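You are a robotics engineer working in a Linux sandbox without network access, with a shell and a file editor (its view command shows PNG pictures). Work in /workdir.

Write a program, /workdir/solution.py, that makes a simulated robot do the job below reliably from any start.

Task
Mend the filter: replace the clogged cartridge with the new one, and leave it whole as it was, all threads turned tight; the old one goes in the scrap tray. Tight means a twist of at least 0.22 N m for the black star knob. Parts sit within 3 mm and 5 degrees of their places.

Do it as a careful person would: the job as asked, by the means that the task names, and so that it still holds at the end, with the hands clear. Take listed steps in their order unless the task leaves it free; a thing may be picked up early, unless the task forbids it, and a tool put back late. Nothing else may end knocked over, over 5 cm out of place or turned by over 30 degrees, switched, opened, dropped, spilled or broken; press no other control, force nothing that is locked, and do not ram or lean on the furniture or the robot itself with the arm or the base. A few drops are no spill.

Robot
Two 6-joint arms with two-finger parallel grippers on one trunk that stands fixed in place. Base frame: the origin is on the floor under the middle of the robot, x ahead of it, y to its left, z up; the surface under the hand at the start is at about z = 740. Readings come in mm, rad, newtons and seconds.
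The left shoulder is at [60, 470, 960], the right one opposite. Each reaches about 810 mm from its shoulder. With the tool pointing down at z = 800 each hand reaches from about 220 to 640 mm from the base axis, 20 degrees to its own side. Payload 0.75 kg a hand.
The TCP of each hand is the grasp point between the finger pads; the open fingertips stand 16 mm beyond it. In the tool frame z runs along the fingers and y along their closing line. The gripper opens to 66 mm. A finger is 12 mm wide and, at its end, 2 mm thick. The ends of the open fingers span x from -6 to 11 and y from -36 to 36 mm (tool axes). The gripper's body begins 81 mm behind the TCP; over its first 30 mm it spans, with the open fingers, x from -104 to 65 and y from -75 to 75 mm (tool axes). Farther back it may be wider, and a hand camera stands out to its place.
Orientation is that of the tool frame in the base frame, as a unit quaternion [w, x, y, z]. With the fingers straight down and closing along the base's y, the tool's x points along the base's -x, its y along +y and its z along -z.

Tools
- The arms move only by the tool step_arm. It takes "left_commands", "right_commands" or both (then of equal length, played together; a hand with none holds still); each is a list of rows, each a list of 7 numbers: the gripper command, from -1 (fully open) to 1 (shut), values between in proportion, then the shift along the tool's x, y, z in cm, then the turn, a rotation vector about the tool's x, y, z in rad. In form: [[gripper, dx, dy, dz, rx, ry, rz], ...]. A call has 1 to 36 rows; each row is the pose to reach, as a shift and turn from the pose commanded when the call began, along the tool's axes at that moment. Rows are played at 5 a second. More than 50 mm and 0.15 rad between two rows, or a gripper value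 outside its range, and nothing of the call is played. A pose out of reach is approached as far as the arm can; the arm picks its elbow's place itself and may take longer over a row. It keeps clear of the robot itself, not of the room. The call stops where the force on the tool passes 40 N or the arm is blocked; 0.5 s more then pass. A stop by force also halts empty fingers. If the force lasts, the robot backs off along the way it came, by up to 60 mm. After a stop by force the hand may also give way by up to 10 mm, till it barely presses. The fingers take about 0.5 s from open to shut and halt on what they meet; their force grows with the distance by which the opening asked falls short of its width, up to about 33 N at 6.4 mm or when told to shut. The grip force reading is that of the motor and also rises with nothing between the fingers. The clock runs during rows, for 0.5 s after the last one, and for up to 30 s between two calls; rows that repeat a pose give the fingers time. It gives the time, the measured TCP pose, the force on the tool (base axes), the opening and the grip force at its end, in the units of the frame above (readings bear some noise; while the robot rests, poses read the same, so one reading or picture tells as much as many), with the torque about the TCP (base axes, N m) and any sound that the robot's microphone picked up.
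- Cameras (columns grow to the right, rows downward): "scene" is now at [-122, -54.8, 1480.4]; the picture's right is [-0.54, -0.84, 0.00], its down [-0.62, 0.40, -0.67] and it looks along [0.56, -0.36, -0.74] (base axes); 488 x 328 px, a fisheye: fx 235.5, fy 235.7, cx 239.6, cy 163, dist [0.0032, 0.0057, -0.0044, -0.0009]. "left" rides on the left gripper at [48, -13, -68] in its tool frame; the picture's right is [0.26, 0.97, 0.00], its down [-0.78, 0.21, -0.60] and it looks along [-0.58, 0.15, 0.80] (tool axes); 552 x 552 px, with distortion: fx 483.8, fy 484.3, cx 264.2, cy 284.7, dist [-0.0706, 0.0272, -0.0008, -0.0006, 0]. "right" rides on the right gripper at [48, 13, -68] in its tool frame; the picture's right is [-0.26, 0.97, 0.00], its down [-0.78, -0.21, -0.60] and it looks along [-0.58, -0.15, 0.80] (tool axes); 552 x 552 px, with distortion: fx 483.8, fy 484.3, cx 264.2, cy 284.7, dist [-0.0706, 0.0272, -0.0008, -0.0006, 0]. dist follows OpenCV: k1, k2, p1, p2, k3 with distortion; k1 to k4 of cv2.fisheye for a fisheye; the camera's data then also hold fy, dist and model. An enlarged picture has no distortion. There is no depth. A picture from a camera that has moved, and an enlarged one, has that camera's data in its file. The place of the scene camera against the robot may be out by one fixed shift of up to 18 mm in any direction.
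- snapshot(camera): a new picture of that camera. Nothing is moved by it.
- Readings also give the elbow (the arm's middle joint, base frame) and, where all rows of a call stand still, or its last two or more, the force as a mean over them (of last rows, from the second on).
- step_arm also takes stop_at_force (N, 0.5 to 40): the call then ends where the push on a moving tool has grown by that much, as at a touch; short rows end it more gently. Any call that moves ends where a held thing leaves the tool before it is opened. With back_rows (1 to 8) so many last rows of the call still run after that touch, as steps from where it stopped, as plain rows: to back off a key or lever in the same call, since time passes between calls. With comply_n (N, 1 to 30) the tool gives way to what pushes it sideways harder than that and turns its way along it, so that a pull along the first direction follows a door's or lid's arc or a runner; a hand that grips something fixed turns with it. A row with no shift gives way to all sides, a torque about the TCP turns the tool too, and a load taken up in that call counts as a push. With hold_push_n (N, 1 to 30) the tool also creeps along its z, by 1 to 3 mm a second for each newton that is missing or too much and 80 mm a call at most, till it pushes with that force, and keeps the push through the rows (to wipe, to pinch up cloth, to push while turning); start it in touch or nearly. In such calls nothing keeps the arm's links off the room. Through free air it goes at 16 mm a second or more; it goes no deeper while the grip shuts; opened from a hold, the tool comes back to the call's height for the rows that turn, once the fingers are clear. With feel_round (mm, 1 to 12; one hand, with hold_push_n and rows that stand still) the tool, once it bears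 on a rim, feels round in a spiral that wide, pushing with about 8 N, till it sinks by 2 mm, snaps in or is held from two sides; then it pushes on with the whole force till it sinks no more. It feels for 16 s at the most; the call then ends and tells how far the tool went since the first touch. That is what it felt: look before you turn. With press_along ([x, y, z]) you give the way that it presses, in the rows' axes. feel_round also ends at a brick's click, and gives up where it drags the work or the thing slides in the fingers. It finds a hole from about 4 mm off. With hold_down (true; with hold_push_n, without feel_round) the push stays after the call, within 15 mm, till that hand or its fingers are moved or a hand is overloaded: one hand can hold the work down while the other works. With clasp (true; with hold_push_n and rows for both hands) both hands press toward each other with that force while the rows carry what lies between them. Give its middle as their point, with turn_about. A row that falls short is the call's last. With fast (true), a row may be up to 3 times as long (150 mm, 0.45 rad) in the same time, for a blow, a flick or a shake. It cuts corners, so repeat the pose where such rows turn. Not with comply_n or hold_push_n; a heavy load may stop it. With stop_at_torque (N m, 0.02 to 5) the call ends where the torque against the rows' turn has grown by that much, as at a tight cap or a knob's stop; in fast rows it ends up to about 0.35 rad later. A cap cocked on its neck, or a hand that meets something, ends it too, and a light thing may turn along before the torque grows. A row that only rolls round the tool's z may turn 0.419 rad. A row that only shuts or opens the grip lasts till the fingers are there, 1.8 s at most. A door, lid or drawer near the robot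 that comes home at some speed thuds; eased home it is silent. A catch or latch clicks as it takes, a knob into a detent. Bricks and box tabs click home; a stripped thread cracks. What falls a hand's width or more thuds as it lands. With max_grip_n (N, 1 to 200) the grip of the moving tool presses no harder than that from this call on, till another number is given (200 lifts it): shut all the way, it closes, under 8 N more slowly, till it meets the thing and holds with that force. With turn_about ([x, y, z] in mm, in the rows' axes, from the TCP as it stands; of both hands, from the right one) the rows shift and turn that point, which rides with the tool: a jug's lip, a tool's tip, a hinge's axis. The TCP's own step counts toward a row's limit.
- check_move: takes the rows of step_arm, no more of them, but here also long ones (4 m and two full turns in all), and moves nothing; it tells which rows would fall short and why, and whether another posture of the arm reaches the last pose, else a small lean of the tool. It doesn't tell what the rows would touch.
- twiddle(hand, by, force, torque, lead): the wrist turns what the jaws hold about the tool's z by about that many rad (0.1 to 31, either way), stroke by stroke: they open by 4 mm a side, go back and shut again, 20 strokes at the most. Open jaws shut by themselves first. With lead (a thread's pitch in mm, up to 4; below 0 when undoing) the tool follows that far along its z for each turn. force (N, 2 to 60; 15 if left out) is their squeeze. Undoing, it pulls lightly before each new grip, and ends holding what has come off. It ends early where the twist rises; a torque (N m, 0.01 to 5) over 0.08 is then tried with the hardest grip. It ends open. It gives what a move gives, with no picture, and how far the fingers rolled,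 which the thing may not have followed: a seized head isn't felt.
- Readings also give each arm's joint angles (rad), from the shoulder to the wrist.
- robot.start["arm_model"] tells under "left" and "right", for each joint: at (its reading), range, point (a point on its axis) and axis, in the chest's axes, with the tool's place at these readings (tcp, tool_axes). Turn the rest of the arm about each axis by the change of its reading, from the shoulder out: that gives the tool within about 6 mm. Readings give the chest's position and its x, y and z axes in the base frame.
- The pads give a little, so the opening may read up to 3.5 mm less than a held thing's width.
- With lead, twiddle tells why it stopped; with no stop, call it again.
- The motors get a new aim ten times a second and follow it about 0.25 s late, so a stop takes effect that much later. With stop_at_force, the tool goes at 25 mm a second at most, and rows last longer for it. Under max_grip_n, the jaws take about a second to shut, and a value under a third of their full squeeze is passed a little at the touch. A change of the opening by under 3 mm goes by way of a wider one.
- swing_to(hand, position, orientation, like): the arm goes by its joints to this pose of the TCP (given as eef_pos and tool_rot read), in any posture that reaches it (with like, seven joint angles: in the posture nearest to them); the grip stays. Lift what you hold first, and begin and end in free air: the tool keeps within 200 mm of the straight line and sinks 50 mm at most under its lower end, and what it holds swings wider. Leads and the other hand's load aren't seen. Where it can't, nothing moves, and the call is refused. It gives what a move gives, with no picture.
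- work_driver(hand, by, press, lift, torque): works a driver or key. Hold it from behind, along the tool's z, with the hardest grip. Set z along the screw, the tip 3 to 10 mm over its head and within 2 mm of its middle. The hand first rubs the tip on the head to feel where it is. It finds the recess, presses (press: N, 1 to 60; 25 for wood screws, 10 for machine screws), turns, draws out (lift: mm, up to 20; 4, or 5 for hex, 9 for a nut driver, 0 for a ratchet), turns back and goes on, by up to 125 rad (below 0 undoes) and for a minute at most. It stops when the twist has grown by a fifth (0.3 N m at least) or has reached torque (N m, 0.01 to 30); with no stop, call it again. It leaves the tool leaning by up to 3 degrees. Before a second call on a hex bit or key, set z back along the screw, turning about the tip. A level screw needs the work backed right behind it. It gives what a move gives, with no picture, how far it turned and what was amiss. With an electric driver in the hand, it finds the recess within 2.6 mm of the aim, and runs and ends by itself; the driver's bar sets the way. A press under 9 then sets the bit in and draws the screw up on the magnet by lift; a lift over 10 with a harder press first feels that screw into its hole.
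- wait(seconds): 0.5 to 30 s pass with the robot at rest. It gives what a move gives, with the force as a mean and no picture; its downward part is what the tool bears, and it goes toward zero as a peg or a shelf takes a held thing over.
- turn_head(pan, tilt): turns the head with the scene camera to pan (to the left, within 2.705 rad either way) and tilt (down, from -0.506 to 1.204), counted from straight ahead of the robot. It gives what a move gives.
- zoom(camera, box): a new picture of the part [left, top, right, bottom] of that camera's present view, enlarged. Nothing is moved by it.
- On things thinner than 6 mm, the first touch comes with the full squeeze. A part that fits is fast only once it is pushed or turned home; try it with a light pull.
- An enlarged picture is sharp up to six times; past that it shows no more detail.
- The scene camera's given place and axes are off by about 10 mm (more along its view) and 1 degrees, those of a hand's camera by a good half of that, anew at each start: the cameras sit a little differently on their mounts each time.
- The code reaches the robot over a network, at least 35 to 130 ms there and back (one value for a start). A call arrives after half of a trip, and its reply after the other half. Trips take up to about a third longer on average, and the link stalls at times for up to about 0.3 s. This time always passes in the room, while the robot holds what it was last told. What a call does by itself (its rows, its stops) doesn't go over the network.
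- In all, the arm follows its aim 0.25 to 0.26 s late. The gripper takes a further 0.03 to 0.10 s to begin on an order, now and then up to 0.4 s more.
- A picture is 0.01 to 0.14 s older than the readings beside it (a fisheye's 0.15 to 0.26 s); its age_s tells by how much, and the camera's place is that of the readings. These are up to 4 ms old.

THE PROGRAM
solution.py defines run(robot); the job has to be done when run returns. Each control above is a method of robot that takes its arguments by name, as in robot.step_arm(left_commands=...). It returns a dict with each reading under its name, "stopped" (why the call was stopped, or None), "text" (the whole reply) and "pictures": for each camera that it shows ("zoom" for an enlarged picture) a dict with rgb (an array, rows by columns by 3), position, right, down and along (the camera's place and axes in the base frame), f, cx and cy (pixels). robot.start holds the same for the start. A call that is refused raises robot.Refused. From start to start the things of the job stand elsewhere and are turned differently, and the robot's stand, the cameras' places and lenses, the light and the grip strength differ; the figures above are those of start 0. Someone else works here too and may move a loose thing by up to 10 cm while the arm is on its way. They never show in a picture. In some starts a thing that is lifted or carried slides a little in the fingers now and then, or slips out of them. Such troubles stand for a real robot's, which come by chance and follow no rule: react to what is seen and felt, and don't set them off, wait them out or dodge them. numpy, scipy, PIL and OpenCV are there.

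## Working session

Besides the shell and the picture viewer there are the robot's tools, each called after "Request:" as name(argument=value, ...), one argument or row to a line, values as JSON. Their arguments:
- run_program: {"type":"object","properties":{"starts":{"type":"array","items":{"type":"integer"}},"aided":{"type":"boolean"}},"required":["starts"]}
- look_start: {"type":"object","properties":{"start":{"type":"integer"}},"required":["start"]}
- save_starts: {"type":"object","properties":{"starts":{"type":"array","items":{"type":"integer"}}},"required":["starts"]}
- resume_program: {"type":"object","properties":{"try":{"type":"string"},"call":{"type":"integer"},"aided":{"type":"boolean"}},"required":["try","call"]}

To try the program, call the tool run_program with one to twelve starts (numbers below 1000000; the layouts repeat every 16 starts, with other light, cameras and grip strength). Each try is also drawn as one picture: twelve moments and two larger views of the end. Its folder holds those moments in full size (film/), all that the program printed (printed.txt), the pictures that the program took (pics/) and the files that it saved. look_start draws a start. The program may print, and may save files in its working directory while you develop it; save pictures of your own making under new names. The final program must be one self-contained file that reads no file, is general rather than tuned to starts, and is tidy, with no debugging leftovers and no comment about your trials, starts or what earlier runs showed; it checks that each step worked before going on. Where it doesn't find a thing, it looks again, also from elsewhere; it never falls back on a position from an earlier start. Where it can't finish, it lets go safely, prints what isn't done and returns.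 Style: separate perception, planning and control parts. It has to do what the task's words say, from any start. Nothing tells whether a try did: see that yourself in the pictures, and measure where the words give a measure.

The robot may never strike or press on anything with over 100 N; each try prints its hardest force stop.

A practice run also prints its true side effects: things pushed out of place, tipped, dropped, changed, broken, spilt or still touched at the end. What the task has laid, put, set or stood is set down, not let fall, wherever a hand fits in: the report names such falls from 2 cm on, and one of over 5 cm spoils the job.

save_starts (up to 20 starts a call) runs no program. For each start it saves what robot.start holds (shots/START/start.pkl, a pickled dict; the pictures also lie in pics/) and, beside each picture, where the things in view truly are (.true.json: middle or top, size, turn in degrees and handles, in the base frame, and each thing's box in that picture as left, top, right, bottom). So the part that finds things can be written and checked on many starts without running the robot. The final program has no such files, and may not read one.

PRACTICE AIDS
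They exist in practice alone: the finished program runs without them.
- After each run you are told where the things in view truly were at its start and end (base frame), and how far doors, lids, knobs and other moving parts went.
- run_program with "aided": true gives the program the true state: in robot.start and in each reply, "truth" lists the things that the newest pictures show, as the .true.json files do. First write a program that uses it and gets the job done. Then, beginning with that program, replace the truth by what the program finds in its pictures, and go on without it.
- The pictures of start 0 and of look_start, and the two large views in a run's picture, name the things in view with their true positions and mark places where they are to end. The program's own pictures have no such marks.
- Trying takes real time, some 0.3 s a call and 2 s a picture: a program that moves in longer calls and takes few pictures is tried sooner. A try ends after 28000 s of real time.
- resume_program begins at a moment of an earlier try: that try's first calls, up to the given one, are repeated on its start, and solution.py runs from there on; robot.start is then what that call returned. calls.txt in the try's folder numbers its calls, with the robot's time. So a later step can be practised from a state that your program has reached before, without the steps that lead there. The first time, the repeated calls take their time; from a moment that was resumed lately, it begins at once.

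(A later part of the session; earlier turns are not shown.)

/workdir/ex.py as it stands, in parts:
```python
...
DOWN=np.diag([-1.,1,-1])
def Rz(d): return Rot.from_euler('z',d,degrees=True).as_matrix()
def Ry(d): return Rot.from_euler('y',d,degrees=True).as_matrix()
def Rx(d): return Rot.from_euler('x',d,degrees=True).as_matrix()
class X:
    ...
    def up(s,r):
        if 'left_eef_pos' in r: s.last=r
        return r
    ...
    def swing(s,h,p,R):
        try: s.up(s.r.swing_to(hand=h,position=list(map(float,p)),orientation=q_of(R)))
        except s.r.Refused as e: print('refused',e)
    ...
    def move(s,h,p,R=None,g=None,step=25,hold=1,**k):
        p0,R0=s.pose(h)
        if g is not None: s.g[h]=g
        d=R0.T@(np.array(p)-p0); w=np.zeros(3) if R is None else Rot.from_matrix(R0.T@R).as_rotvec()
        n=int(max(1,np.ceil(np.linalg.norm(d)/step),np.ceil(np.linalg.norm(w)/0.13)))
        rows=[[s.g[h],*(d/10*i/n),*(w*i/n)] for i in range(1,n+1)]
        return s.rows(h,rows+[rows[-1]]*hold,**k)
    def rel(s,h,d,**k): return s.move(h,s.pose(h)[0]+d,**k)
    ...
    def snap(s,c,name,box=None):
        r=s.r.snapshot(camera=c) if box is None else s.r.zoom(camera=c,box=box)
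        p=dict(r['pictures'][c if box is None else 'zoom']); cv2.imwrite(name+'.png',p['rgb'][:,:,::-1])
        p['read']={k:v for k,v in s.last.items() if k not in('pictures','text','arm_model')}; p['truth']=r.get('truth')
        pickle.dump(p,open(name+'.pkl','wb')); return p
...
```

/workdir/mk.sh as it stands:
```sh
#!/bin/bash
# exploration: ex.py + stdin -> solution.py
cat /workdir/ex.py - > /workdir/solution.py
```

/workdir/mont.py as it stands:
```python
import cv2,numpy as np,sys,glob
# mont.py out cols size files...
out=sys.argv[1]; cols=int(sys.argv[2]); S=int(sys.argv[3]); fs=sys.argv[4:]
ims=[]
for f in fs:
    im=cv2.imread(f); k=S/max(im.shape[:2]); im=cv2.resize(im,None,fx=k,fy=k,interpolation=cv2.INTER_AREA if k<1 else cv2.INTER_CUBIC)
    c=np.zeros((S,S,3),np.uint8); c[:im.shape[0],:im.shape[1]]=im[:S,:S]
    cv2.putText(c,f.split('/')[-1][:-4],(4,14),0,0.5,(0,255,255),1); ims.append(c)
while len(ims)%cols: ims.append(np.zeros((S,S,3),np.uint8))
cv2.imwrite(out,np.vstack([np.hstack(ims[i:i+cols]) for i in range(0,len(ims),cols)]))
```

View /workdir/tmp/a.png

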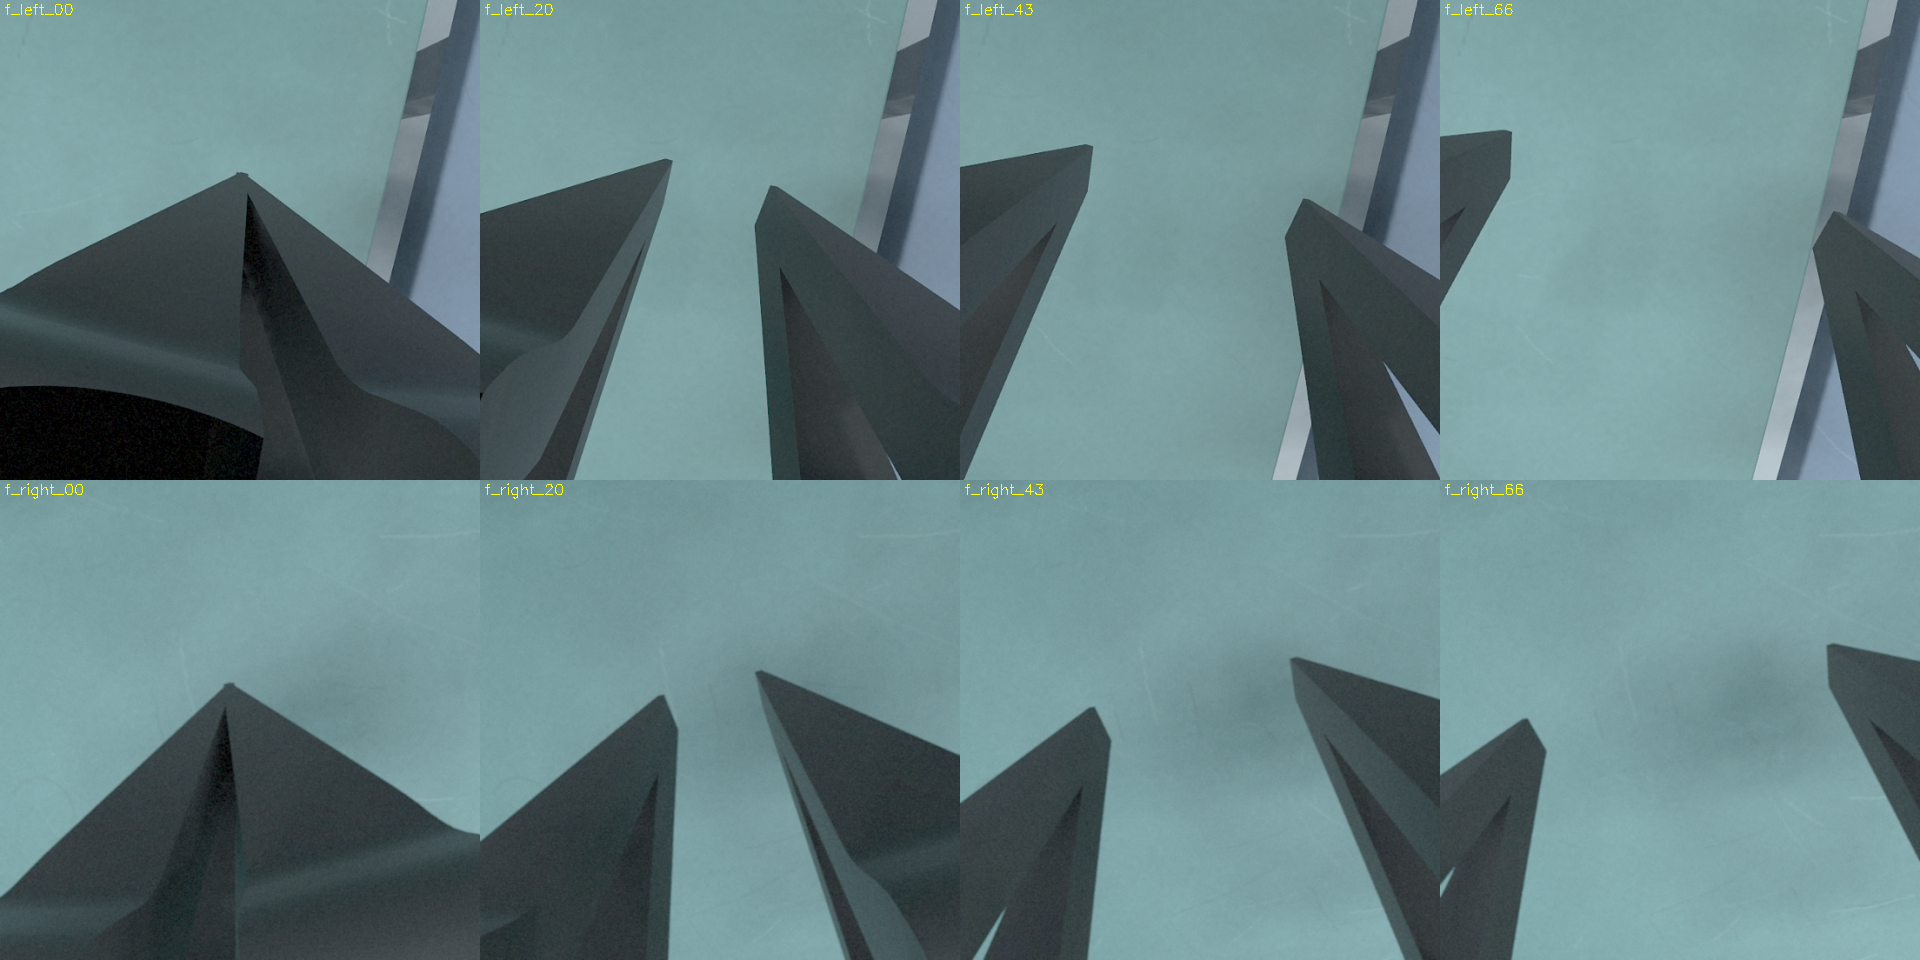

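```bash
cd /workdir; cat > vis.py <<'EOF'
import numpy as np, cv2, pickle
from scipy.spatial.transform import Rotation as Rot
from scipy.optimize import least_squares
from scipy.ndimage import map_coordinates
np.set_printoptions(precision=2,suppress=True,linewidth=170)
def R_of(q): return Rot.from_quat([q[1],q[2],q[3],q[0]]).as_matrix()
def pose(p=(0,0,0),R=None):
    T=np.eye(4); T[:3,3]=p
    if R is not None: T[:3,:3]=R
    return T
def tw(v): return pose(v[:3],Rot.from_rotvec(v[3:6]).as_matrix())
def untw(T): return np.r_[T[:3,3],Rot.from_matrix(T[:3,:3]).as_rotvec()]
inv=np.linalg.inv
def app(T,P): return P@T[:3,:3].T+T[:3,3]
class View:
    def __init__(s,p):
        s.p=p; s.rgb=p['rgb']; s.f=np.array([p['f'],p.get('fy',p['f'])]); s.c=np.array([p['cx'],p['cy']])
        s.dist=np.array(p.get('dist',np.zeros(5))); s.fish=p.get('model')=='fisheye'
        s.T=pose(p['position'],Rot.from_matrix(np.c_[p['right'],p['down'],p['along']]).as_matrix())
        s.im=cv2.GaussianBlur(np.sqrt(s.rgb.astype(np.float32)/255+0.004),(0,0),0.8)
        s.h,s.w=s.rgb.shape[:2]
    def proj(s,Pc):
        xy=Pc[...,:2]/np.maximum(Pc[...,2:],1e-3); r2=np.minimum((xy**2).sum(-1,keepdims=True),1.5); k=s.dist
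        x,y=xy[...,:1],xy[...,1:]
        xy=xy*(1+k[0]*r2+k[1]*r2*r2)+np.concatenate([2*k[2]*x*y+k[3]*(r2+2*x*x),k[2]*(r2+2*y*y)+2*k[3]*x*y],-1)
        return xy*s.f+s.c
    def sample(s,uv):
        return cv2.remap(s.im,uv[...,0].astype(np.float32),uv[...,1].astype(np.float32),cv2.INTER_LINEAR,borderMode=cv2.BORDER_REPLICATE)
    def edges(s,uv,n,rng,pol=None):
        t=np.arange(-rng-1,rng+1.01,0.5); tg=np.c_[-n[:,1],n[:,0]]
        pr=sum(s.sample(uv[:,None]+n[:,None]*t[None,:,None]+tg[:,None]*o) for o in(-1.5,0,1.5))/3
        d=pr[:,2:]-pr[:,:-2]; g=np.linalg.norm(d,axis=2); t=t[1:-1]
        if pol is not None: g=np.where(d.sum(2)*pol[:,None]>=0,g,0)
        pk=(g[:,1:-1]>=g[:,:-2])&(g[:,1:-1]>g[:,2:])
        sc=np.where(pk,np.minimum(g[:,1:-1],0.06)**0.7*np.exp(-0.5*(t[1:-1]/(0.7*rng))**2)*(1+g[:,1:-1]),0)
        i=sc.argmax(1)+1; a=np.arange(len(uv)); y0,y1,y2=g[a,i-1],g[a,i],g[a,i+1]
        off=t[i]+0.25*np.clip((y0-y2)/np.minimum(y0-2*y1+y2,-1e-9),-1,1)
        return off,np.where(sc.max(1)>0,y1,0)
def seg(a,b,n):
    a=np.array(a,float);b=np.array(b,float); t=(np.arange(n)+.5)/n
    return a+t[:,None]*(b-a),np.tile((b-a)/np.linalg.norm(b-a),(n,1))
def circ(c,r,n):
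    a=np.arange(n)*2*np.pi/n; u=np.c_[np.cos(a),np.sin(a),0*a]
    return np.array(c)+r*u,np.c_[-u[:,1],u[:,0],0*a]
def rect(hx,hy,z,nx=14,ny=26):
    return [seg([-hx,-hy,z],[hx,-hy,z],nx),seg([hx,-hy,z],[hx,hy,z],ny),seg([hx,hy,z],[-hx,hy,z],nx),seg([-hx,hy,z],[-hx,-hy,z],ny)]
def posts(hx,hy,z0,z1,n=2): return [seg([a*hx,b*hy,z0],[a*hx,b*hy,z1],n) for a in(-1,1) for b in(-1,1)]
def sil(c,r,z0,z1,eye,n):
    d=eye[:2]-c; L=np.linalg.norm(d); a=np.arctan2(d[1],d[0]); b=np.arccos(min(r/L,1))
    return [seg([c[0]+r*np.cos(t),c[1]+r*np.sin(t),z0],[c[0]+r*np.cos(t),c[1]+r*np.sin(t),z1],n) for t in(a-b,a+b)]
def hidden(P,eye,solids,m=0.4):
    D=P-eye; D=np.where(np.abs(D)<1e-9,1e-9,D); out=np.zeros(len(P),bool)
    for s in solids:
        if s[0]=='box':
            lo=np.array(s[1])+m; hi=np.array(s[2])-m; a=(lo-eye)/D; b=(hi-eye)/D
            t0=np.minimum(a,b).max(1); t1=np.maximum(a,b).min(1)
        else:
            _,c,r,z0,z1=s; e=eye[:2]-c; A=(D[:,:2]**2).sum(1); B=D[:,:2]@e; q=B*B-A*(e@e-(r-m)**2)
            sq=np.sqrt(np.maximum(q,0)); a=(z0+m-eye[2])/D[:,2]; b=(z1-m-eye[2])/D[:,2]
            t0=np.maximum((-B-sq)/A,np.minimum(a,b)); t1=np.minimum((-B+sq)/A,np.maximum(a,b))
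        out|=(t0<t1)&(t0<1)&(t1>0)
    return out
def cat(L): return np.vstack([l[0] for l in L]),np.vstack([l[1] for l in L])
def draw(v,uv,col=(0,255,255),k=2,im=None):
    if im is None: im=cv2.resize((255*(v.rgb[:,:,::-1]/255.)**0.7).astype(np.uint8),None,fx=k,fy=k,interpolation=cv2.INTER_CUBIC)
    for u in uv: cv2.circle(im,tuple(np.round(((u+0.5)*k-0.5)*16).astype(int)),20,col,-1,cv2.LINE_AA,4)
    return im
def load(f): return View(pickle.load(open(f,'rb')))
EOF
cat > fit1.py <<'EOF'
from vis import *
F=np.array([315,20,740.])
names=['s0','v0','v1','v2','v3','v5','v6']
V=[load(f'runs/003_start2/{n}.pkl') for n in names]
# hand-picked points: (filter-frame point name, pixel)
off={'s0':(0,0),'v0':(552,0),'v1':(1104,0),'v2':(0,552),'v3':(552,552),'v5':(1104,552),'v6':(0,1104)}
S=lambda a,b:('s',a,b); K=lambda b:('k',0,b); H=('h',0,0); P=lambda a,b:('p',a,b); B=lambda a,b:('b',a,b)
pk={'s0':[(S(-1,1),118,392),(S(-1,-1),422,405),(K(1),150,211),(K(-1),399,221),(H,275,143),(P(1,1),136,181),(P(1,-1),422,193),(P(-1,1),123,300),(P(-1,-1),422,313),(B(-1,1),100,408),(B(-1,-1),438,422)],
'v0':[(S(-1,-1),642,21),(S(-1,1),916,99),(K(1),881,247),(H,748,298),(P(1,1),874,280),(B(-1,1),934,88)],
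'v1':[(S(-1,-1),1167,7),(S(-1,1),1511,97),(K(1),1431,311),(B(-1,1),1536,82),(P(-1,1),1491,237),(P(-1,-1),1139,160)],
'v2':[(S(-1,1),293,609),(S(1,1),393,742),(K(1),306,886),(P(-1,1),285,779),(P(1,1),376,859),(B(1,1),413,744),(B(-1,1),301,580)],
'v3':[(S(-1,1),682,641),(S(1,1),894,694),(K(1),748,886),(P(-1,1),671,803),(P(1,1),849,840),(B(-1,1),662,618),(B(1,1),920,682)],
'v5':[(S(-1,-1),1298,604),(S(1,-1),1165,708),(S(-1,1),1450,818),(K(-1),1207,783),(K(1),1378,946),(H,1287,980),(B(-1,-1),1304,578),(B(1,-1),1146,703)],
'v6':[(S(1,1),252,1204),(S(1,-1),356,1441),(K(1),134,1367),(H,186,1600),(P(1,-1),348,1524),(B(1,1),262,1180),(B(1,-1),371,1445)]}
def pt(n,g):
    k,a,b=n
    return {'s':[a*g[0],b*g[1],g[2]],'k':[0,58*b,101],'h':[0,0,156],'p':[36*a,71*b,78],'b':[a*g[3],b*g[4],g[5]]}[k]
def res(x):
    g=x[:6]; r=[]
    for i,(n,v) in enumerate(zip(names,V)):
        T=v.T@tw(x[6+6*i:12+6*i]); sc=488/552 if n=='s0' else 1
        Pw=np.array([pt(q[0],g) for q in pk[n]])+F; uv=(np.array([q[1:] for q in pk[n]])-off[n])*sc
        r+=[(v.proj(app(inv(T),Pw))-uv).ravel(),x[6+6*i:9+6*i]/20]
    return np.concatenate(r)
o=least_squares(res,np.r_[45,75,8,55,85,6,np.zeros(42)],loss='soft_l1')
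print(o.x[:6],np.sqrt(np.mean(o.fun**2)))
for i,n in enumerate(names): d=o.x[6+6*i:12+6*i]; print(n,d[:3],np.degrees(d[3:]))
pickle.dump([v.T@tw(o.x[6+6*i:12+6*i]) for i,v in enumerate(V)],open('tmp/T1.pkl','wb'))
EOF
python3 fit1.py
```

```text
[46.74 76.93  8.6  54.97 84.93  6.2 ] 0.8178653374098562
s0 [ 1.87 15.25  8.55] [-0.23  0.04  0.05]
v0 [-0.28  0.83 -6.95] [-1.23  1.75 -0.23]
v1 [ 0.25  4.5  -5.94] [-0.65 -0.06 -0.85]
v2 [-1.24  0.92 -4.22] [0.73 1.18 0.68]
v3 [ 3.9   7.27 -3.34] [4.01 0.34 0.78]
v5 [-1.36  0.63 -6.86] [-1.43  0.74 -1.18]
v6 [ 2.44  2.36 -9.74] [ 2.68  0.25 -1.32]
```

```bash
cd /workdir; cat > fit2.py <<'EOF'
from vis import *
F=np.array([315,20,740.])
names=['s0','v0','v1','v2','v3','v5','v6']
V=[load(f'runs/003_start2/{n}.pkl') for n in names]
T0=pickle.load(open('tmp/T1.pkl','rb'))
G=dict(bx=55,by=85,bz=6,fx=39,fy=74,f0=60,f1=70,px=36,py=71,p1=78,dr=31,d1=130,hr=11,h1=154,ht=9.5,sr=4.5,sz=8,sx=47,sy=77,kr=9,kh=4,kz=101,br=33)
def model(g,eye):
    g=type('G',(),g); o=np.zeros(2)
    L=dict(bt=cat(rect(g.bx,g.by,g.bz)),bb=cat(rect(g.bx,g.by,0)),ft=cat(rect(g.fx,g.fy,g.f1)),fb=cat(rect(g.fx,g.fy,g.f0)),pt=cat(rect(g.px,g.py,g.p1)),pb=cat(rect(g.px,g.py,g.f1)),
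      posts=cat(posts(g.bx,g.by,0,g.bz,1)+posts(g.fx,g.fy,g.f0,g.f1)+posts(g.px,g.py,g.f1,g.p1)),
      dome=cat(sil(o,g.dr,80,126,eye,10)),db=circ([0,0,g.p1],g.dr,30),hs=cat(sil(o,g.hr,140,153,eye,5)),ht=circ([0,0,156],g.ht,20),
      scr=cat([circ([a*g.sx,b*g.sy,g.sz],g.sr,8) for a in(-1,1) for b in(-1,1)]),
      kb=cat([circ([0,b*58,g.kz],g.kr,16) for b in(-1,1)]),kh=cat([circ([0,b*58,g.kz],g.kh,8) for b in(-1,1)]),bowl=cat(sil(o,g.br,8,58,eye,8)))
    S=[('box',[-g.bx,-g.by,0],[g.bx,g.by,g.bz]),('box',[-g.fx,-g.fy,g.f0],[g.fx,g.fy,g.f1]),('box',[-g.px,-g.py,g.f1],[g.px,g.py,g.p1]),('cyl',o,g.dr,78,133),('cyl',o,g.hr,130,156),('cyl',o,g.br,0,60),
       ('cyl',[0,58],20,88,101),('cyl',[0,-58],20,88,101),('box',[-14,-78,28],[14,78,54])]
    return L,S
fm=cv2.imread('runs/003_start2/v0.png')*0
cv2.fillPoly(fm,[np.array([[0,172],[112,155],[110,222],[0,410]]),np.array([[422,232],[394,276],[445,552],[552,552],[552,335]])],(1,1,1)); fm=fm[:,:,0]>0
keys=list(G); x=np.r_[[G[k] for k in keys],np.zeros(6*len(V))]; n=len(keys); x0=x.copy()
def geo(x,i):
    T=inv(pose(F))@T0[i]@tw(x[n+6*i:n+6*i+6]); L,S=model(dict(zip(keys,x)),T[:3,3]); P,D=cat(list(L.values()))
    return T,P,D,S,np.concatenate([[k]*len(v[0]) for k,v in L.items()])
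for rng in (8,5,4,3,2):
    M=[]
    for i,v in enumerate(V):
        T,P,D,S,lab=geo(x,i); uv=v.proj(app(inv(T),P)); t=v.proj(app(inv(T),P+0.1*D))-uv; t/=np.linalg.norm(t,axis=1)[:,None]; nn=np.c_[t[:,1],-t[:,0]]
        ok=~hidden(P,T[:3,3],S)&(uv>4).all(1)&(uv<v.w-4).all(1)
        if i: q=np.clip(uv,0,551).astype(int); ok&=~fm[q[:,1],q[:,0]]
        o,g=v.edges(uv,nn,rng); ok&=g>0.012
        M.append((ok,uv+o[:,None]*nn,nn,lab))
    def res(x):
        r=[(x[:n]-x0[:n])/20]
        for i,v in enumerate(V):
            T,P,*_=geo(x,i); ok,e,nn,_=M[i]; r.append(((v.proj(app(inv(T),P))-e)*nn).sum(1)[ok])
        return np.concatenate(r)
    o=least_squares(res,x,loss='cauchy',f_scale=0.6,x_scale='jac',max_nfev=15); x=o.x
    print(rng,np.median(np.abs(o.fun)),{k:round(float(a),1) for k,a in zip(keys,x)})
ims=[]
for i,v in enumerate(V):
    T,P,*_=geo(x,i); cv2.imwrite(f'tmp/o{i}.png',draw(v,v.proj(app(inv(T),P))[M[i][0]]))
    d=untw(inv(v.T)@pose(F)@T); print(d[:3],np.degrees(d[3:]))
EOF
python3 fit2.py; python3 mont.py tmp/a.png 2 800 tmp/o{2,3,4,6}.png
```

```text
8 0.5626120546039504 {'bx': 54.7, 'by': 84.9, 'bz': 7.2, 'fx': 39.4, 'fy': 73.1, 'f0': 60.4, 'f1': 70.0, 'px': 35.5, 'py': 70.5, 'p1': 77.9, 'dr': 31.4, 'd1': 130.0, 'hr': 11.8, 'h1': 154.0, 'ht': 10.0, 'sr': 5.1, 'sz': 8.3, 'sx': 46.4, 'sy': 76.3, 'kr': 9.2, 'kh': 4.1, 'kz': 101.2, 'br': -135.9}/workdir/vis.py:49: RuntimeWarning: invalid value encountered in arccos
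  d=eye[:2]-c; L=np.linalg.norm(d); a=np.arctan2(d[1],d[0]); b=np.arccos(min(r/L,1))
/workdir/fit2.py:28: RuntimeWarning: invalid value encountered in cast
  if i: q=np.clip(uv,0,551).astype(int); ok&=~fm[q[:,1],q[:,0]]
Traceback (most recent call last):
  File "/workdir/fit2.py", line 28, in <module>
    if i: q=np.clip(uv,0,551).astype(int); ok&=~fm[q[:,1],q[:,0]]
                                                ~~^^^^^^^^^^^^^^^
IndexError: index -9223372036854775808 is out of bounds for axis 0 with size 552
[ WARN:0@0.007] global loadsave.cpp:275 findDecoder imread_('tmp/o2.png'): can't open/read file: check file path/integrity
Traceback (most recent call last):
  File "/workdir/mont.py", line 6, in <module>
    im=cv2.imread(f); k=S/max(im.shape[:2]); im=cv2.resize(im,None,fx=k,fy=k,interpolation=cv2.INTER_AREA if k<1 else cv2.INTER_CUBIC)
                              ^^^^^^^^
AttributeError: 'NoneType' object has no attribute 'shape'
```

View /workdir/tmp/a.png

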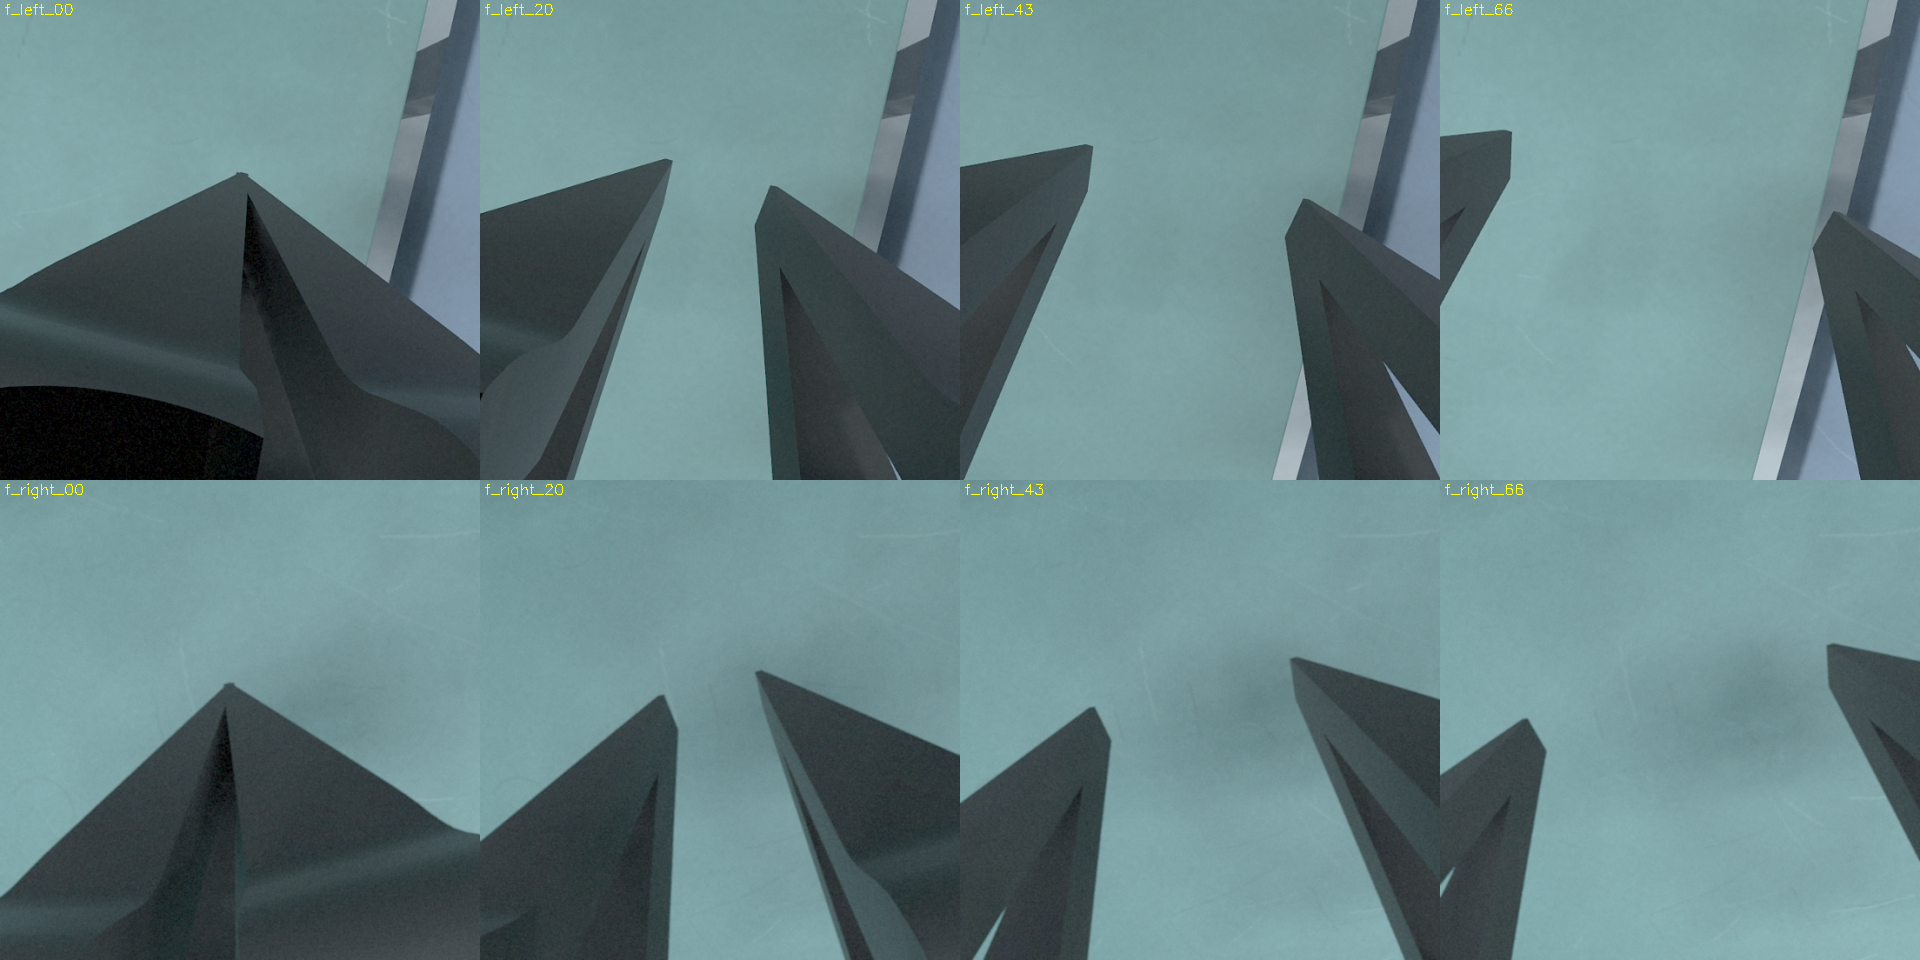

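```bash
cd /workdir; sed -i 's/br=33)/br=37)/; s/loss=.cauchy.,f_scale=0.6,x_scale=.jac.,max_nfev=15/loss="cauchy",f_scale=0.6,max_nfev=25,x_scale=np.r_[np.ones(n),np.tile([1,1,1,.005,.005,.005],len(V))],bounds=(x0-np.r_[4*np.ones(n),np.full(6*len(V),50)],x0+np.r_[4*np.ones(n),np.full(6*len(V),50)])/' fit2.py; python3 fit2.py && python3 mont.py tmp/a.png 2 700 tmp/o{2,3,4,6}.png
```

```text
8 0.34518653792719506 {'bx': 54.6, 'by': 84.7, 'bz': 7.3, 'fx': 39.1, 'fy': 73.1, 'f0': 59.9, 'f1': 69.5, 'px': 35.3, 'py': 70.3, 'p1': 78.0, 'dr': 31.5, 'd1': 130.0, 'hr': 11.8, 'h1': 154.0, 'ht': 9.9, 'sr': 5.2, 'sz': 8.3, 'sx': 46.2, 'sy': 76.1, 'kr': 9.2, 'kh': 4.0, 'kz': 101.2, 'br': 37.1}
5 0.2887470290289623 {'bx': 54.6, 'by': 84.9, 'bz': 7.3, 'fx': 39.2, 'fy': 73.0, 'f0': 59.9, 'f1': 69.6, 'px': 35.3, 'py': 70.2, 'p1': 78.0, 'dr': 31.5, 'd1': 130.0, 'hr': 11.8, 'h1': 154.0, 'ht': 10.0, 'sr': 5.3, 'sz': 8.2, 'sx': 46.1, 'sy': 76.2, 'kr': 9.2, 'kh': 4.1, 'kz': 101.3, 'br': 37.1}
4 0.2877959311635143 {'bx': 54.6, 'by': 84.9, 'bz': 7.2, 'fx': 39.2, 'fy': 73.0, 'f0': 59.8, 'f1': 69.7, 'px': 35.3, 'py': 70.2, 'p1': 78.0, 'dr': 31.5, 'd1': 130.0, 'hr': 11.8, 'h1': 154.0, 'ht': 10.0, 'sr': 5.3, 'sz': 8.2, 'sx': 46.0, 'sy': 76.2, 'kr': 9.2, 'kh': 4.1, 'kz': 101.2, 'br': 37.1}
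3 0.2789498697034719 {'bx': 54.6, 'by': 84.9, 'bz': 7.2, 'fx': 39.2, 'fy': 72.9, 'f0': 59.8, 'f1': 69.7, 'px': 35.3, 'py': 70.2, 'p1': 78.0, 'dr': 31.5, 'd1': 130.0, 'hr': 11.8, 'h1': 154.0, 'ht': 10.0, 'sr': 5.3, 'sz': 8.1, 'sx': 46.0, 'sy': 76.2, 'kr': 9.2, 'kh': 4.1, 'kz': 101.2, 'br': 37.1}
2 0.27638740208804446 {'bx': 54.6, 'by': 84.9, 'bz': 7.2, 'fx': 39.2, 'fy': 72.8, 'f0': 59.7, 'f1': 69.8, 'px': 35.3, 'py': 70.3, 'p1': 78.0, 'dr': 31.5, 'd1': 130.0, 'hr': 11.8, 'h1': 154.0, 'ht': 10.0, 'sr': 5.3, 'sz': 8.1, 'sx': 46.1, 'sy': 76.2, 'kr': 9.2, 'kh': 4.1, 'kz': 101.3, 'br': 37.1}
[-0.24  5.19 17.78] [-0.97  0.23  0.08]
[-0.61  0.09 -4.05] [-1.25  1.84 -0.27]
[-1.7   0.36 -4.96] [-1.67  0.42 -0.87]
[ 0.58 -0.42 -4.1 ] [0.36 0.72 0.59]
[ 3.05 -1.57 -3.77] [1.68 0.7  0.41]
[-1.32 -0.72 -4.47] [-1.67  0.75 -1.27]
[ 1.75  1.39 -6.83] [ 2.55  0.32 -1.03]
```

View /workdir/tmp/a.png

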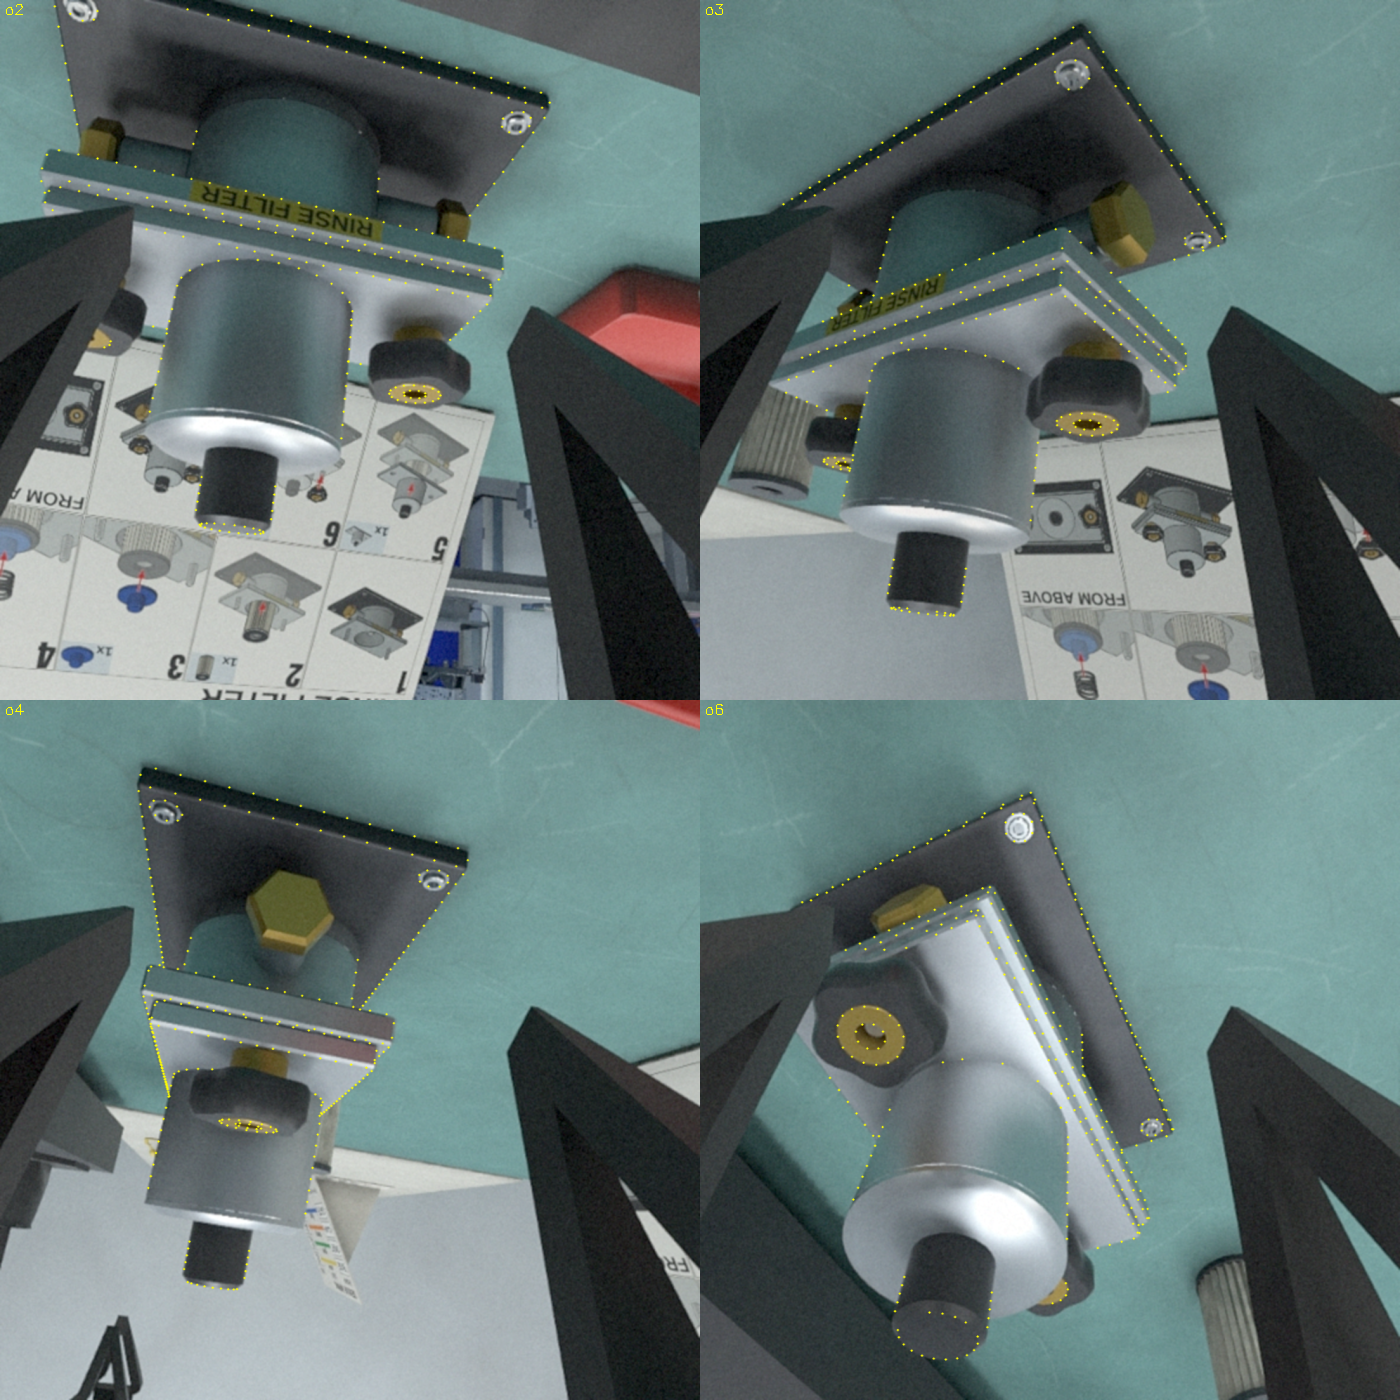

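```bash
cd /workdir
./mk.sh <<'EOF'
def run(robot):
    x=X(robot)
    F=np.array([t for t in robot.start['truth'] if t['name']=='filter hood'][0]['centre'])*[1,1,0]
    pickle.dump((F,robot.start['arm_model']),open('F.pkl','wb'))
    rng=np.random.default_rng(int(abs(robot.start['left_eef_pos'][0])*10))
    x.swing('right',[F[0]-20,F[1]-400,920],Ry(15)@DOWN)
    x.swing('left',[F[0]-20,F[1]+400,920],Ry(15)@DOWN)
    for g in (-1,-0.1,0.6,-1):
        x.up(robot.step_arm(left_commands=[[g,0,0,0,0,0,0]]*3,right_commands=[[g,0,0,0,0,0,0]]*3))
        for h in ('left','right'): x.snap(h,'f_%s_%02d'%(h,round(x.last[h+'_width'])))
    for h,s in (('left',1),('right',-1)):
        x.swing(h,[250,s*330,990],DOWN)
        k=0
        for yaw in (10,-25,-60,-90,-125,-90,-40):
            for j in range(2):
                if j==0:
                    R=Rz(s*yaw)@Ry(rng.uniform(-5,5))@Rx(rng.uniform(-5,5))@DOWN
                    p=F+Rz(s*yaw)@[-rng.uniform(60,110),0,0]+[0,0,rng.uniform(925,950)]
                    v=p[:2]-[60,s*470]; L=np.linalg.norm(v)
                    if L>565: p[:2]-=v*(1-565/L)
                    x.move(h,p,R)
                else:
                    x.rel(h,rng.normal(size=3)*[6,6,3])
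                x.snap(h,'v_%s_%02d'%(h,k)); k+=1
        x.move(h,[250,s*380,990],DOWN)
EOF
```

```text
(no output)
```

Request:
run_program(
  starts=[0,1,2,4,9,11,12,13,26,30],
  aided=true,
)

```text
start 0: the program ran to its end; ended at 67 s after 74 calls; force stops 0; side effects: none; picture: runs/005_start0/film.png
truly, at the start (base frame, mm): cartridge middle [337.0, -256.0, 782.0], turned -34.0 degrees; filter hood middle [365.0, -80.0, 853.0], turned -90.0 degrees; black star knob middle [365.0, -22.0, 830.0], turned -90.0 degrees; black star knob middle [365.0, -138.0, 830.0], turned -90.0 degrees; scrap top [445.0, 170.0, 744.0], turned -90.0 degrees; scrap tray middle [445.0, 170.0, 755.0], turned -90.0 degrees; leaflet middle [660.0, -113.0, 873.0], turned -97.0 degrees
truly, at the end (base frame, mm): cartridge middle [337.0, -256.0, 782.0], turned -34.0 degrees; filter hood middle [365.0, -80.0, 853.0], turned -90.0 degrees; black star knob middle [365.0, -22.0, 830.0], turned -90.0 degrees; black star knob middle [365.0, -138.0, 830.0], turned -90.0 degrees; scrap top [445.0, 170.0, 744.0], turned -90.0 degrees; scrap tray middle [445.0, 170.0, 755.0], turned -90.0 degrees

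start 1: the program ran to its end; ended at 72 s after 74 calls; force stops 0; side effects: none; picture: runs/005_start1/film.png
truly, at the start (base frame, mm): cartridge middle [279.0, -174.0, 782.0], turned -112.0 degrees; filter hood middle [315.0, 70.0, 853.0], turned -90.0 degrees; black star knob middle [315.0, 128.0, 830.0], turned -90.0 degrees; black star knob middle [315.0, 12.0, 830.0], turned -90.0 degrees; scrap top [395.0, 320.0, 744.0], turned -90.0 degrees; scrap tray middle [395.0, 320.0, 755.0], turned -90.0 degrees; leaflet middle [587.0, 171.0, 873.0], turned -87.0 degrees
truly, at the end (base frame, mm): cartridge middle [279.0, -174.0, 782.0], turned -112.0 degrees; filter hood middle [315.0, 70.0, 853.0], turned -90.0 degrees; black star knob middle [315.0, 128.0, 830.0], turned -90.0 degrees; black star knob middle [315.0, 12.0, 830.0], turned -90.0 degrees; scrap top [395.0, 320.0, 744.0], turned -90.0 degrees; scrap tray middle [395.0, 320.0, 755.0], turned -90.0 degrees; leaflet middle [587.0, 171.0, 873.0], turned -87.0 degrees

start 2: the program ran to its end; ended at 70 s after 74 calls; force stops 0; side effects: none; picture: runs/005_start2/film.png
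truly, at the start (base frame, mm): cartridge middle [370.0, -196.0, 782.0], turned -43.0 degrees; filter hood middle [315.0, 20.0, 853.0], turned -90.0 degrees; black star knob middle [315.0, 78.0, 830.0], turned -90.0 degrees; black star knob middle [315.0, -38.0, 830.0], turned -90.0 degrees; scrap top [395.0, 270.0, 744.0], turned -90.0 degrees; scrap tray middle [395.0, 270.0, 755.0], turned -90.0 degrees; leaflet middle [650.0, 29.0, 873.0], turned -96.0 degrees
truly, at the end (base frame, mm): cartridge middle [370.0, -196.0, 782.0], turned -43.0 degrees; filter hood middle [315.0, 20.0, 853.0], turned -90.0 degrees; black star knob middle [315.0, 78.0, 830.0], turned -90.0 degrees; black star knob middle [315.0, -38.0, 830.0], turned -90.0 degrees; scrap top [395.0, 270.0, 744.0], turned -90.0 degrees; scrap tray middle [395.0, 270.0, 755.0], turned -90.0 degrees

start 4: the program ran to its end; ended at 65 s after 74 calls; force stops 0; side effects: none; picture: runs/005_start4/film.png
truly, at the start (base frame, mm): cartridge middle [341.0, -156.0, 782.0], turned 16.0 degrees; filter hood middle [465.0, -80.0, 853.0], turned -90.0 degrees; black star knob middle [465.0, -22.0, 830.0], turned -90.0 degrees; black star knob middle [465.0, -138.0, 830.0], turned -90.0 degrees; scrap top [545.0, 170.0, 744.0], turned -90.0 degrees; scrap tray middle [545.0, 170.0, 755.0], turned -90.0 degrees
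truly, at the end (base frame, mm): cartridge middle [341.0, -156.0, 782.0], turned 16.0 degrees; filter hood middle [465.0, -80.0, 853.0], turned -90.0 degrees; black star knob middle [465.0, -22.0, 830.0], turned -90.0 degrees; black star knob middle [465.0, -138.0, 830.0], turned -90.0 degrees; scrap top [545.0, 170.0, 744.0], turned -90.0 degrees; scrap tray middle [545.0, 170.0, 755.0], turned -90.0 degrees

start 9: the program ran to its end; ended at 67 s after 74 calls; force stops 0; side effects: none; picture: runs/005_start9/film.png
truly, at the start (base frame, mm): cartridge middle [418.0, -181.0, 782.0], turned -9.0 degrees; filter hood middle [365.0, -30.0, 853.0], turned -90.0 degrees; black star knob middle [365.0, 28.0, 830.0], turned -90.0 degrees; black star knob middle [365.0, -88.0, 830.0], turned -90.0 degrees; scrap top [445.0, 220.0, 744.0], turned -90.0 degrees; scrap tray middle [445.0, 220.0, 755.0], turned -90.0 degrees; leaflet middle [723.0, -34.0, 873.0], turned -90.0 degrees
truly, at the end (base frame, mm): cartridge middle [418.0, -181.0, 782.0], turned -9.0 degrees; filter hood middle [365.0, -30.0, 853.0], turned -90.0 degrees; black star knob middle [365.0, 28.0, 830.0], turned -90.0 degrees; black star knob middle [365.0, -88.0, 830.0], turned -90.0 degrees; scrap top [445.0, 220.0, 744.0], turned -90.0 degrees; scrap tray middle [445.0, 220.0, 755.0], turned -90.0 degrees

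start 11: the program ran to its end; ended at 68 s after 74 calls; force stops 0; side effects: none; picture: runs/005_start11/film.png
truly, at the start (base frame, mm): cartridge middle [230.0, -213.0, 782.0], turned -139.0 degrees; filter hood middle [315.0, 20.0, 853.0], turned -90.0 degrees; black star knob middle [315.0, 78.0, 830.0], turned -90.0 degrees; black star knob middle [315.0, -38.0, 830.0], turned -90.0 degrees; scrap top [395.0, 270.0, 744.0], turned -90.0 degrees; scrap tray middle [395.0, 270.0, 755.0], turned -90.0 degrees; leaflet middle [616.0, 136.0, 873.0], turned -88.0 degrees
truly, at the end (base frame, mm): cartridge middle [230.0, -213.0, 782.0], turned -139.0 degrees; filter hood middle [315.0, 20.0, 853.0], turned -90.0 degrees; black star knob middle [315.0, 78.0, 830.0], turned -90.0 degrees; black star knob middle [315.0, -38.0, 830.0], turned -90.0 degrees; scrap top [395.0, 270.0, 744.0], turned -90.0 degrees; scrap tray middle [395.0, 270.0, 755.0], turned -90.0 degrees

start 12: the program ran to its end; ended at 67 s after 74 calls; force stops 0; side effects: none; picture: runs/005_start12/film.png
truly, at the start (base frame, mm): cartridge middle [472.0, -285.0, 782.0], turned 54.0 degrees; filter hood middle [365.0, 20.0, 853.0], turned -90.0 degrees; black star knob middle [365.0, 78.0, 830.0], turned -90.0 degrees; black star knob middle [365.0, -38.0, 830.0], turned -90.0 degrees; scrap top [445.0, 270.0, 744.0], turned -90.0 degrees; scrap tray middle [445.0, 270.0, 755.0], turned -90.0 degrees; leaflet middle [692.0, -47.0, 873.0], turned -78.0 degrees
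truly, at the end (base frame, mm): cartridge middle [472.0, -285.0, 782.0], turned 54.0 degrees; filter hood middle [365.0, 20.0, 853.0], turned -90.0 degrees; black star knob middle [365.0, 78.0, 830.0], turned -90.0 degrees; black star knob middle [365.0, -38.0, 830.0], turned -90.0 degrees; scrap top [445.0, 270.0, 744.0], turned -90.0 degrees; scrap tray middle [445.0, 270.0, 755.0], turned -90.0 degrees

start 13: the program ran to its end; ended at 69 s after 74 calls; force stops 0; side effects: none; picture: runs/005_start13/film.png
truly, at the start (base frame, mm): cartridge middle [377.0, -77.0, 782.0], turned 141.0 degrees; filter hood middle [465.0, 70.0, 853.0], turned -90.0 degrees; black star knob middle [465.0, 128.0, 830.0], turned -90.0 degrees; black star knob middle [465.0, 12.0, 830.0], turned -90.0 degrees; scrap top [545.0, 320.0, 744.0], turned -90.0 degrees
truly, at the end (base frame, mm): cartridge middle [377.0, -77.0, 782.0], turned 141.0 degrees; filter hood middle [465.0, 70.0, 853.0], turned -90.0 degrees; black star knob middle [465.0, 128.0, 830.0], turned -90.0 degrees; black star knob middle [465.0, 12.0, 830.0], turned -90.0 degrees; scrap top [545.0, 320.0, 744.0], turned -90.0 degrees; scrap tray middle [545.0, 320.0, 755.0], turned -90.0 degrees

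start 26: the program ran to its end; ended at 70 s after 74 calls; force stops 0; side effects: none; picture: runs/005_start26/film.png
truly, at the start (base frame, mm): cartridge middle [513.0, -220.0, 782.0], turned -23.0 degrees; filter hood middle [365.0, -30.0, 853.0], turned -90.0 degrees; black star knob middle [365.0, 28.0, 830.0], turned -90.0 degrees; black star knob middle [365.0, -88.0, 830.0], turned -90.0 degrees; scrap top [445.0, 220.0, 744.0], turned -90.0 degrees; scrap tray middle [445.0, 220.0, 755.0], turned -90.0 degrees
truly, at the end (base frame, mm): cartridge middle [513.0, -220.0, 782.0], turned -23.0 degrees; filter hood middle [365.0, -30.0, 853.0], turned -90.0 degrees; black star knob middle [365.0, 28.0, 830.0], turned -90.0 degrees; black star knob middle [365.0, -88.0, 830.0], turned -90.0 degrees; scrap top [445.0, 220.0, 744.0], turned -90.0 degrees; scrap tray middle [445.0, 220.0, 755.0], turned -90.0 degrees

start 30: the program ran to its end; ended at 63 s after 74 calls; force stops 0; side effects: none; picture: runs/005_start30/film.png
truly, at the start (base frame, mm): cartridge middle [361.0, -263.0, 782.0], turned -127.0 degrees; filter hood middle [315.0, 20.0, 853.0], turned -90.0 degrees; black star knob middle [315.0, 78.0, 830.0], turned -90.0 degrees; black star knob middle [315.0, -38.0, 830.0], turned -90.0 degrees; scrap top [395.0, 270.0, 744.0], turned -90.0 degrees; scrap tray middle [395.0, 270.0, 755.0], turned -90.0 degrees; leaflet middle [595.0, -99.0, 873.0], turned -69.0 degrees
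truly, at the end (base frame, mm): cartridge middle [361.0, -263.0, 782.0], turned -127.0 degrees; filter hood middle [315.0, 20.0, 853.0], turned -90.0 degrees; black star knob middle [315.0, 78.0, 830.0], turned -90.0 degrees; black star knob middle [315.0, -38.0, 830.0], turned -90.0 degrees; scrap top [395.0, 270.0, 744.0], turned -90.0 degrees; scrap tray middle [395.0, 270.0, 755.0], turned -90.0 degrees
```

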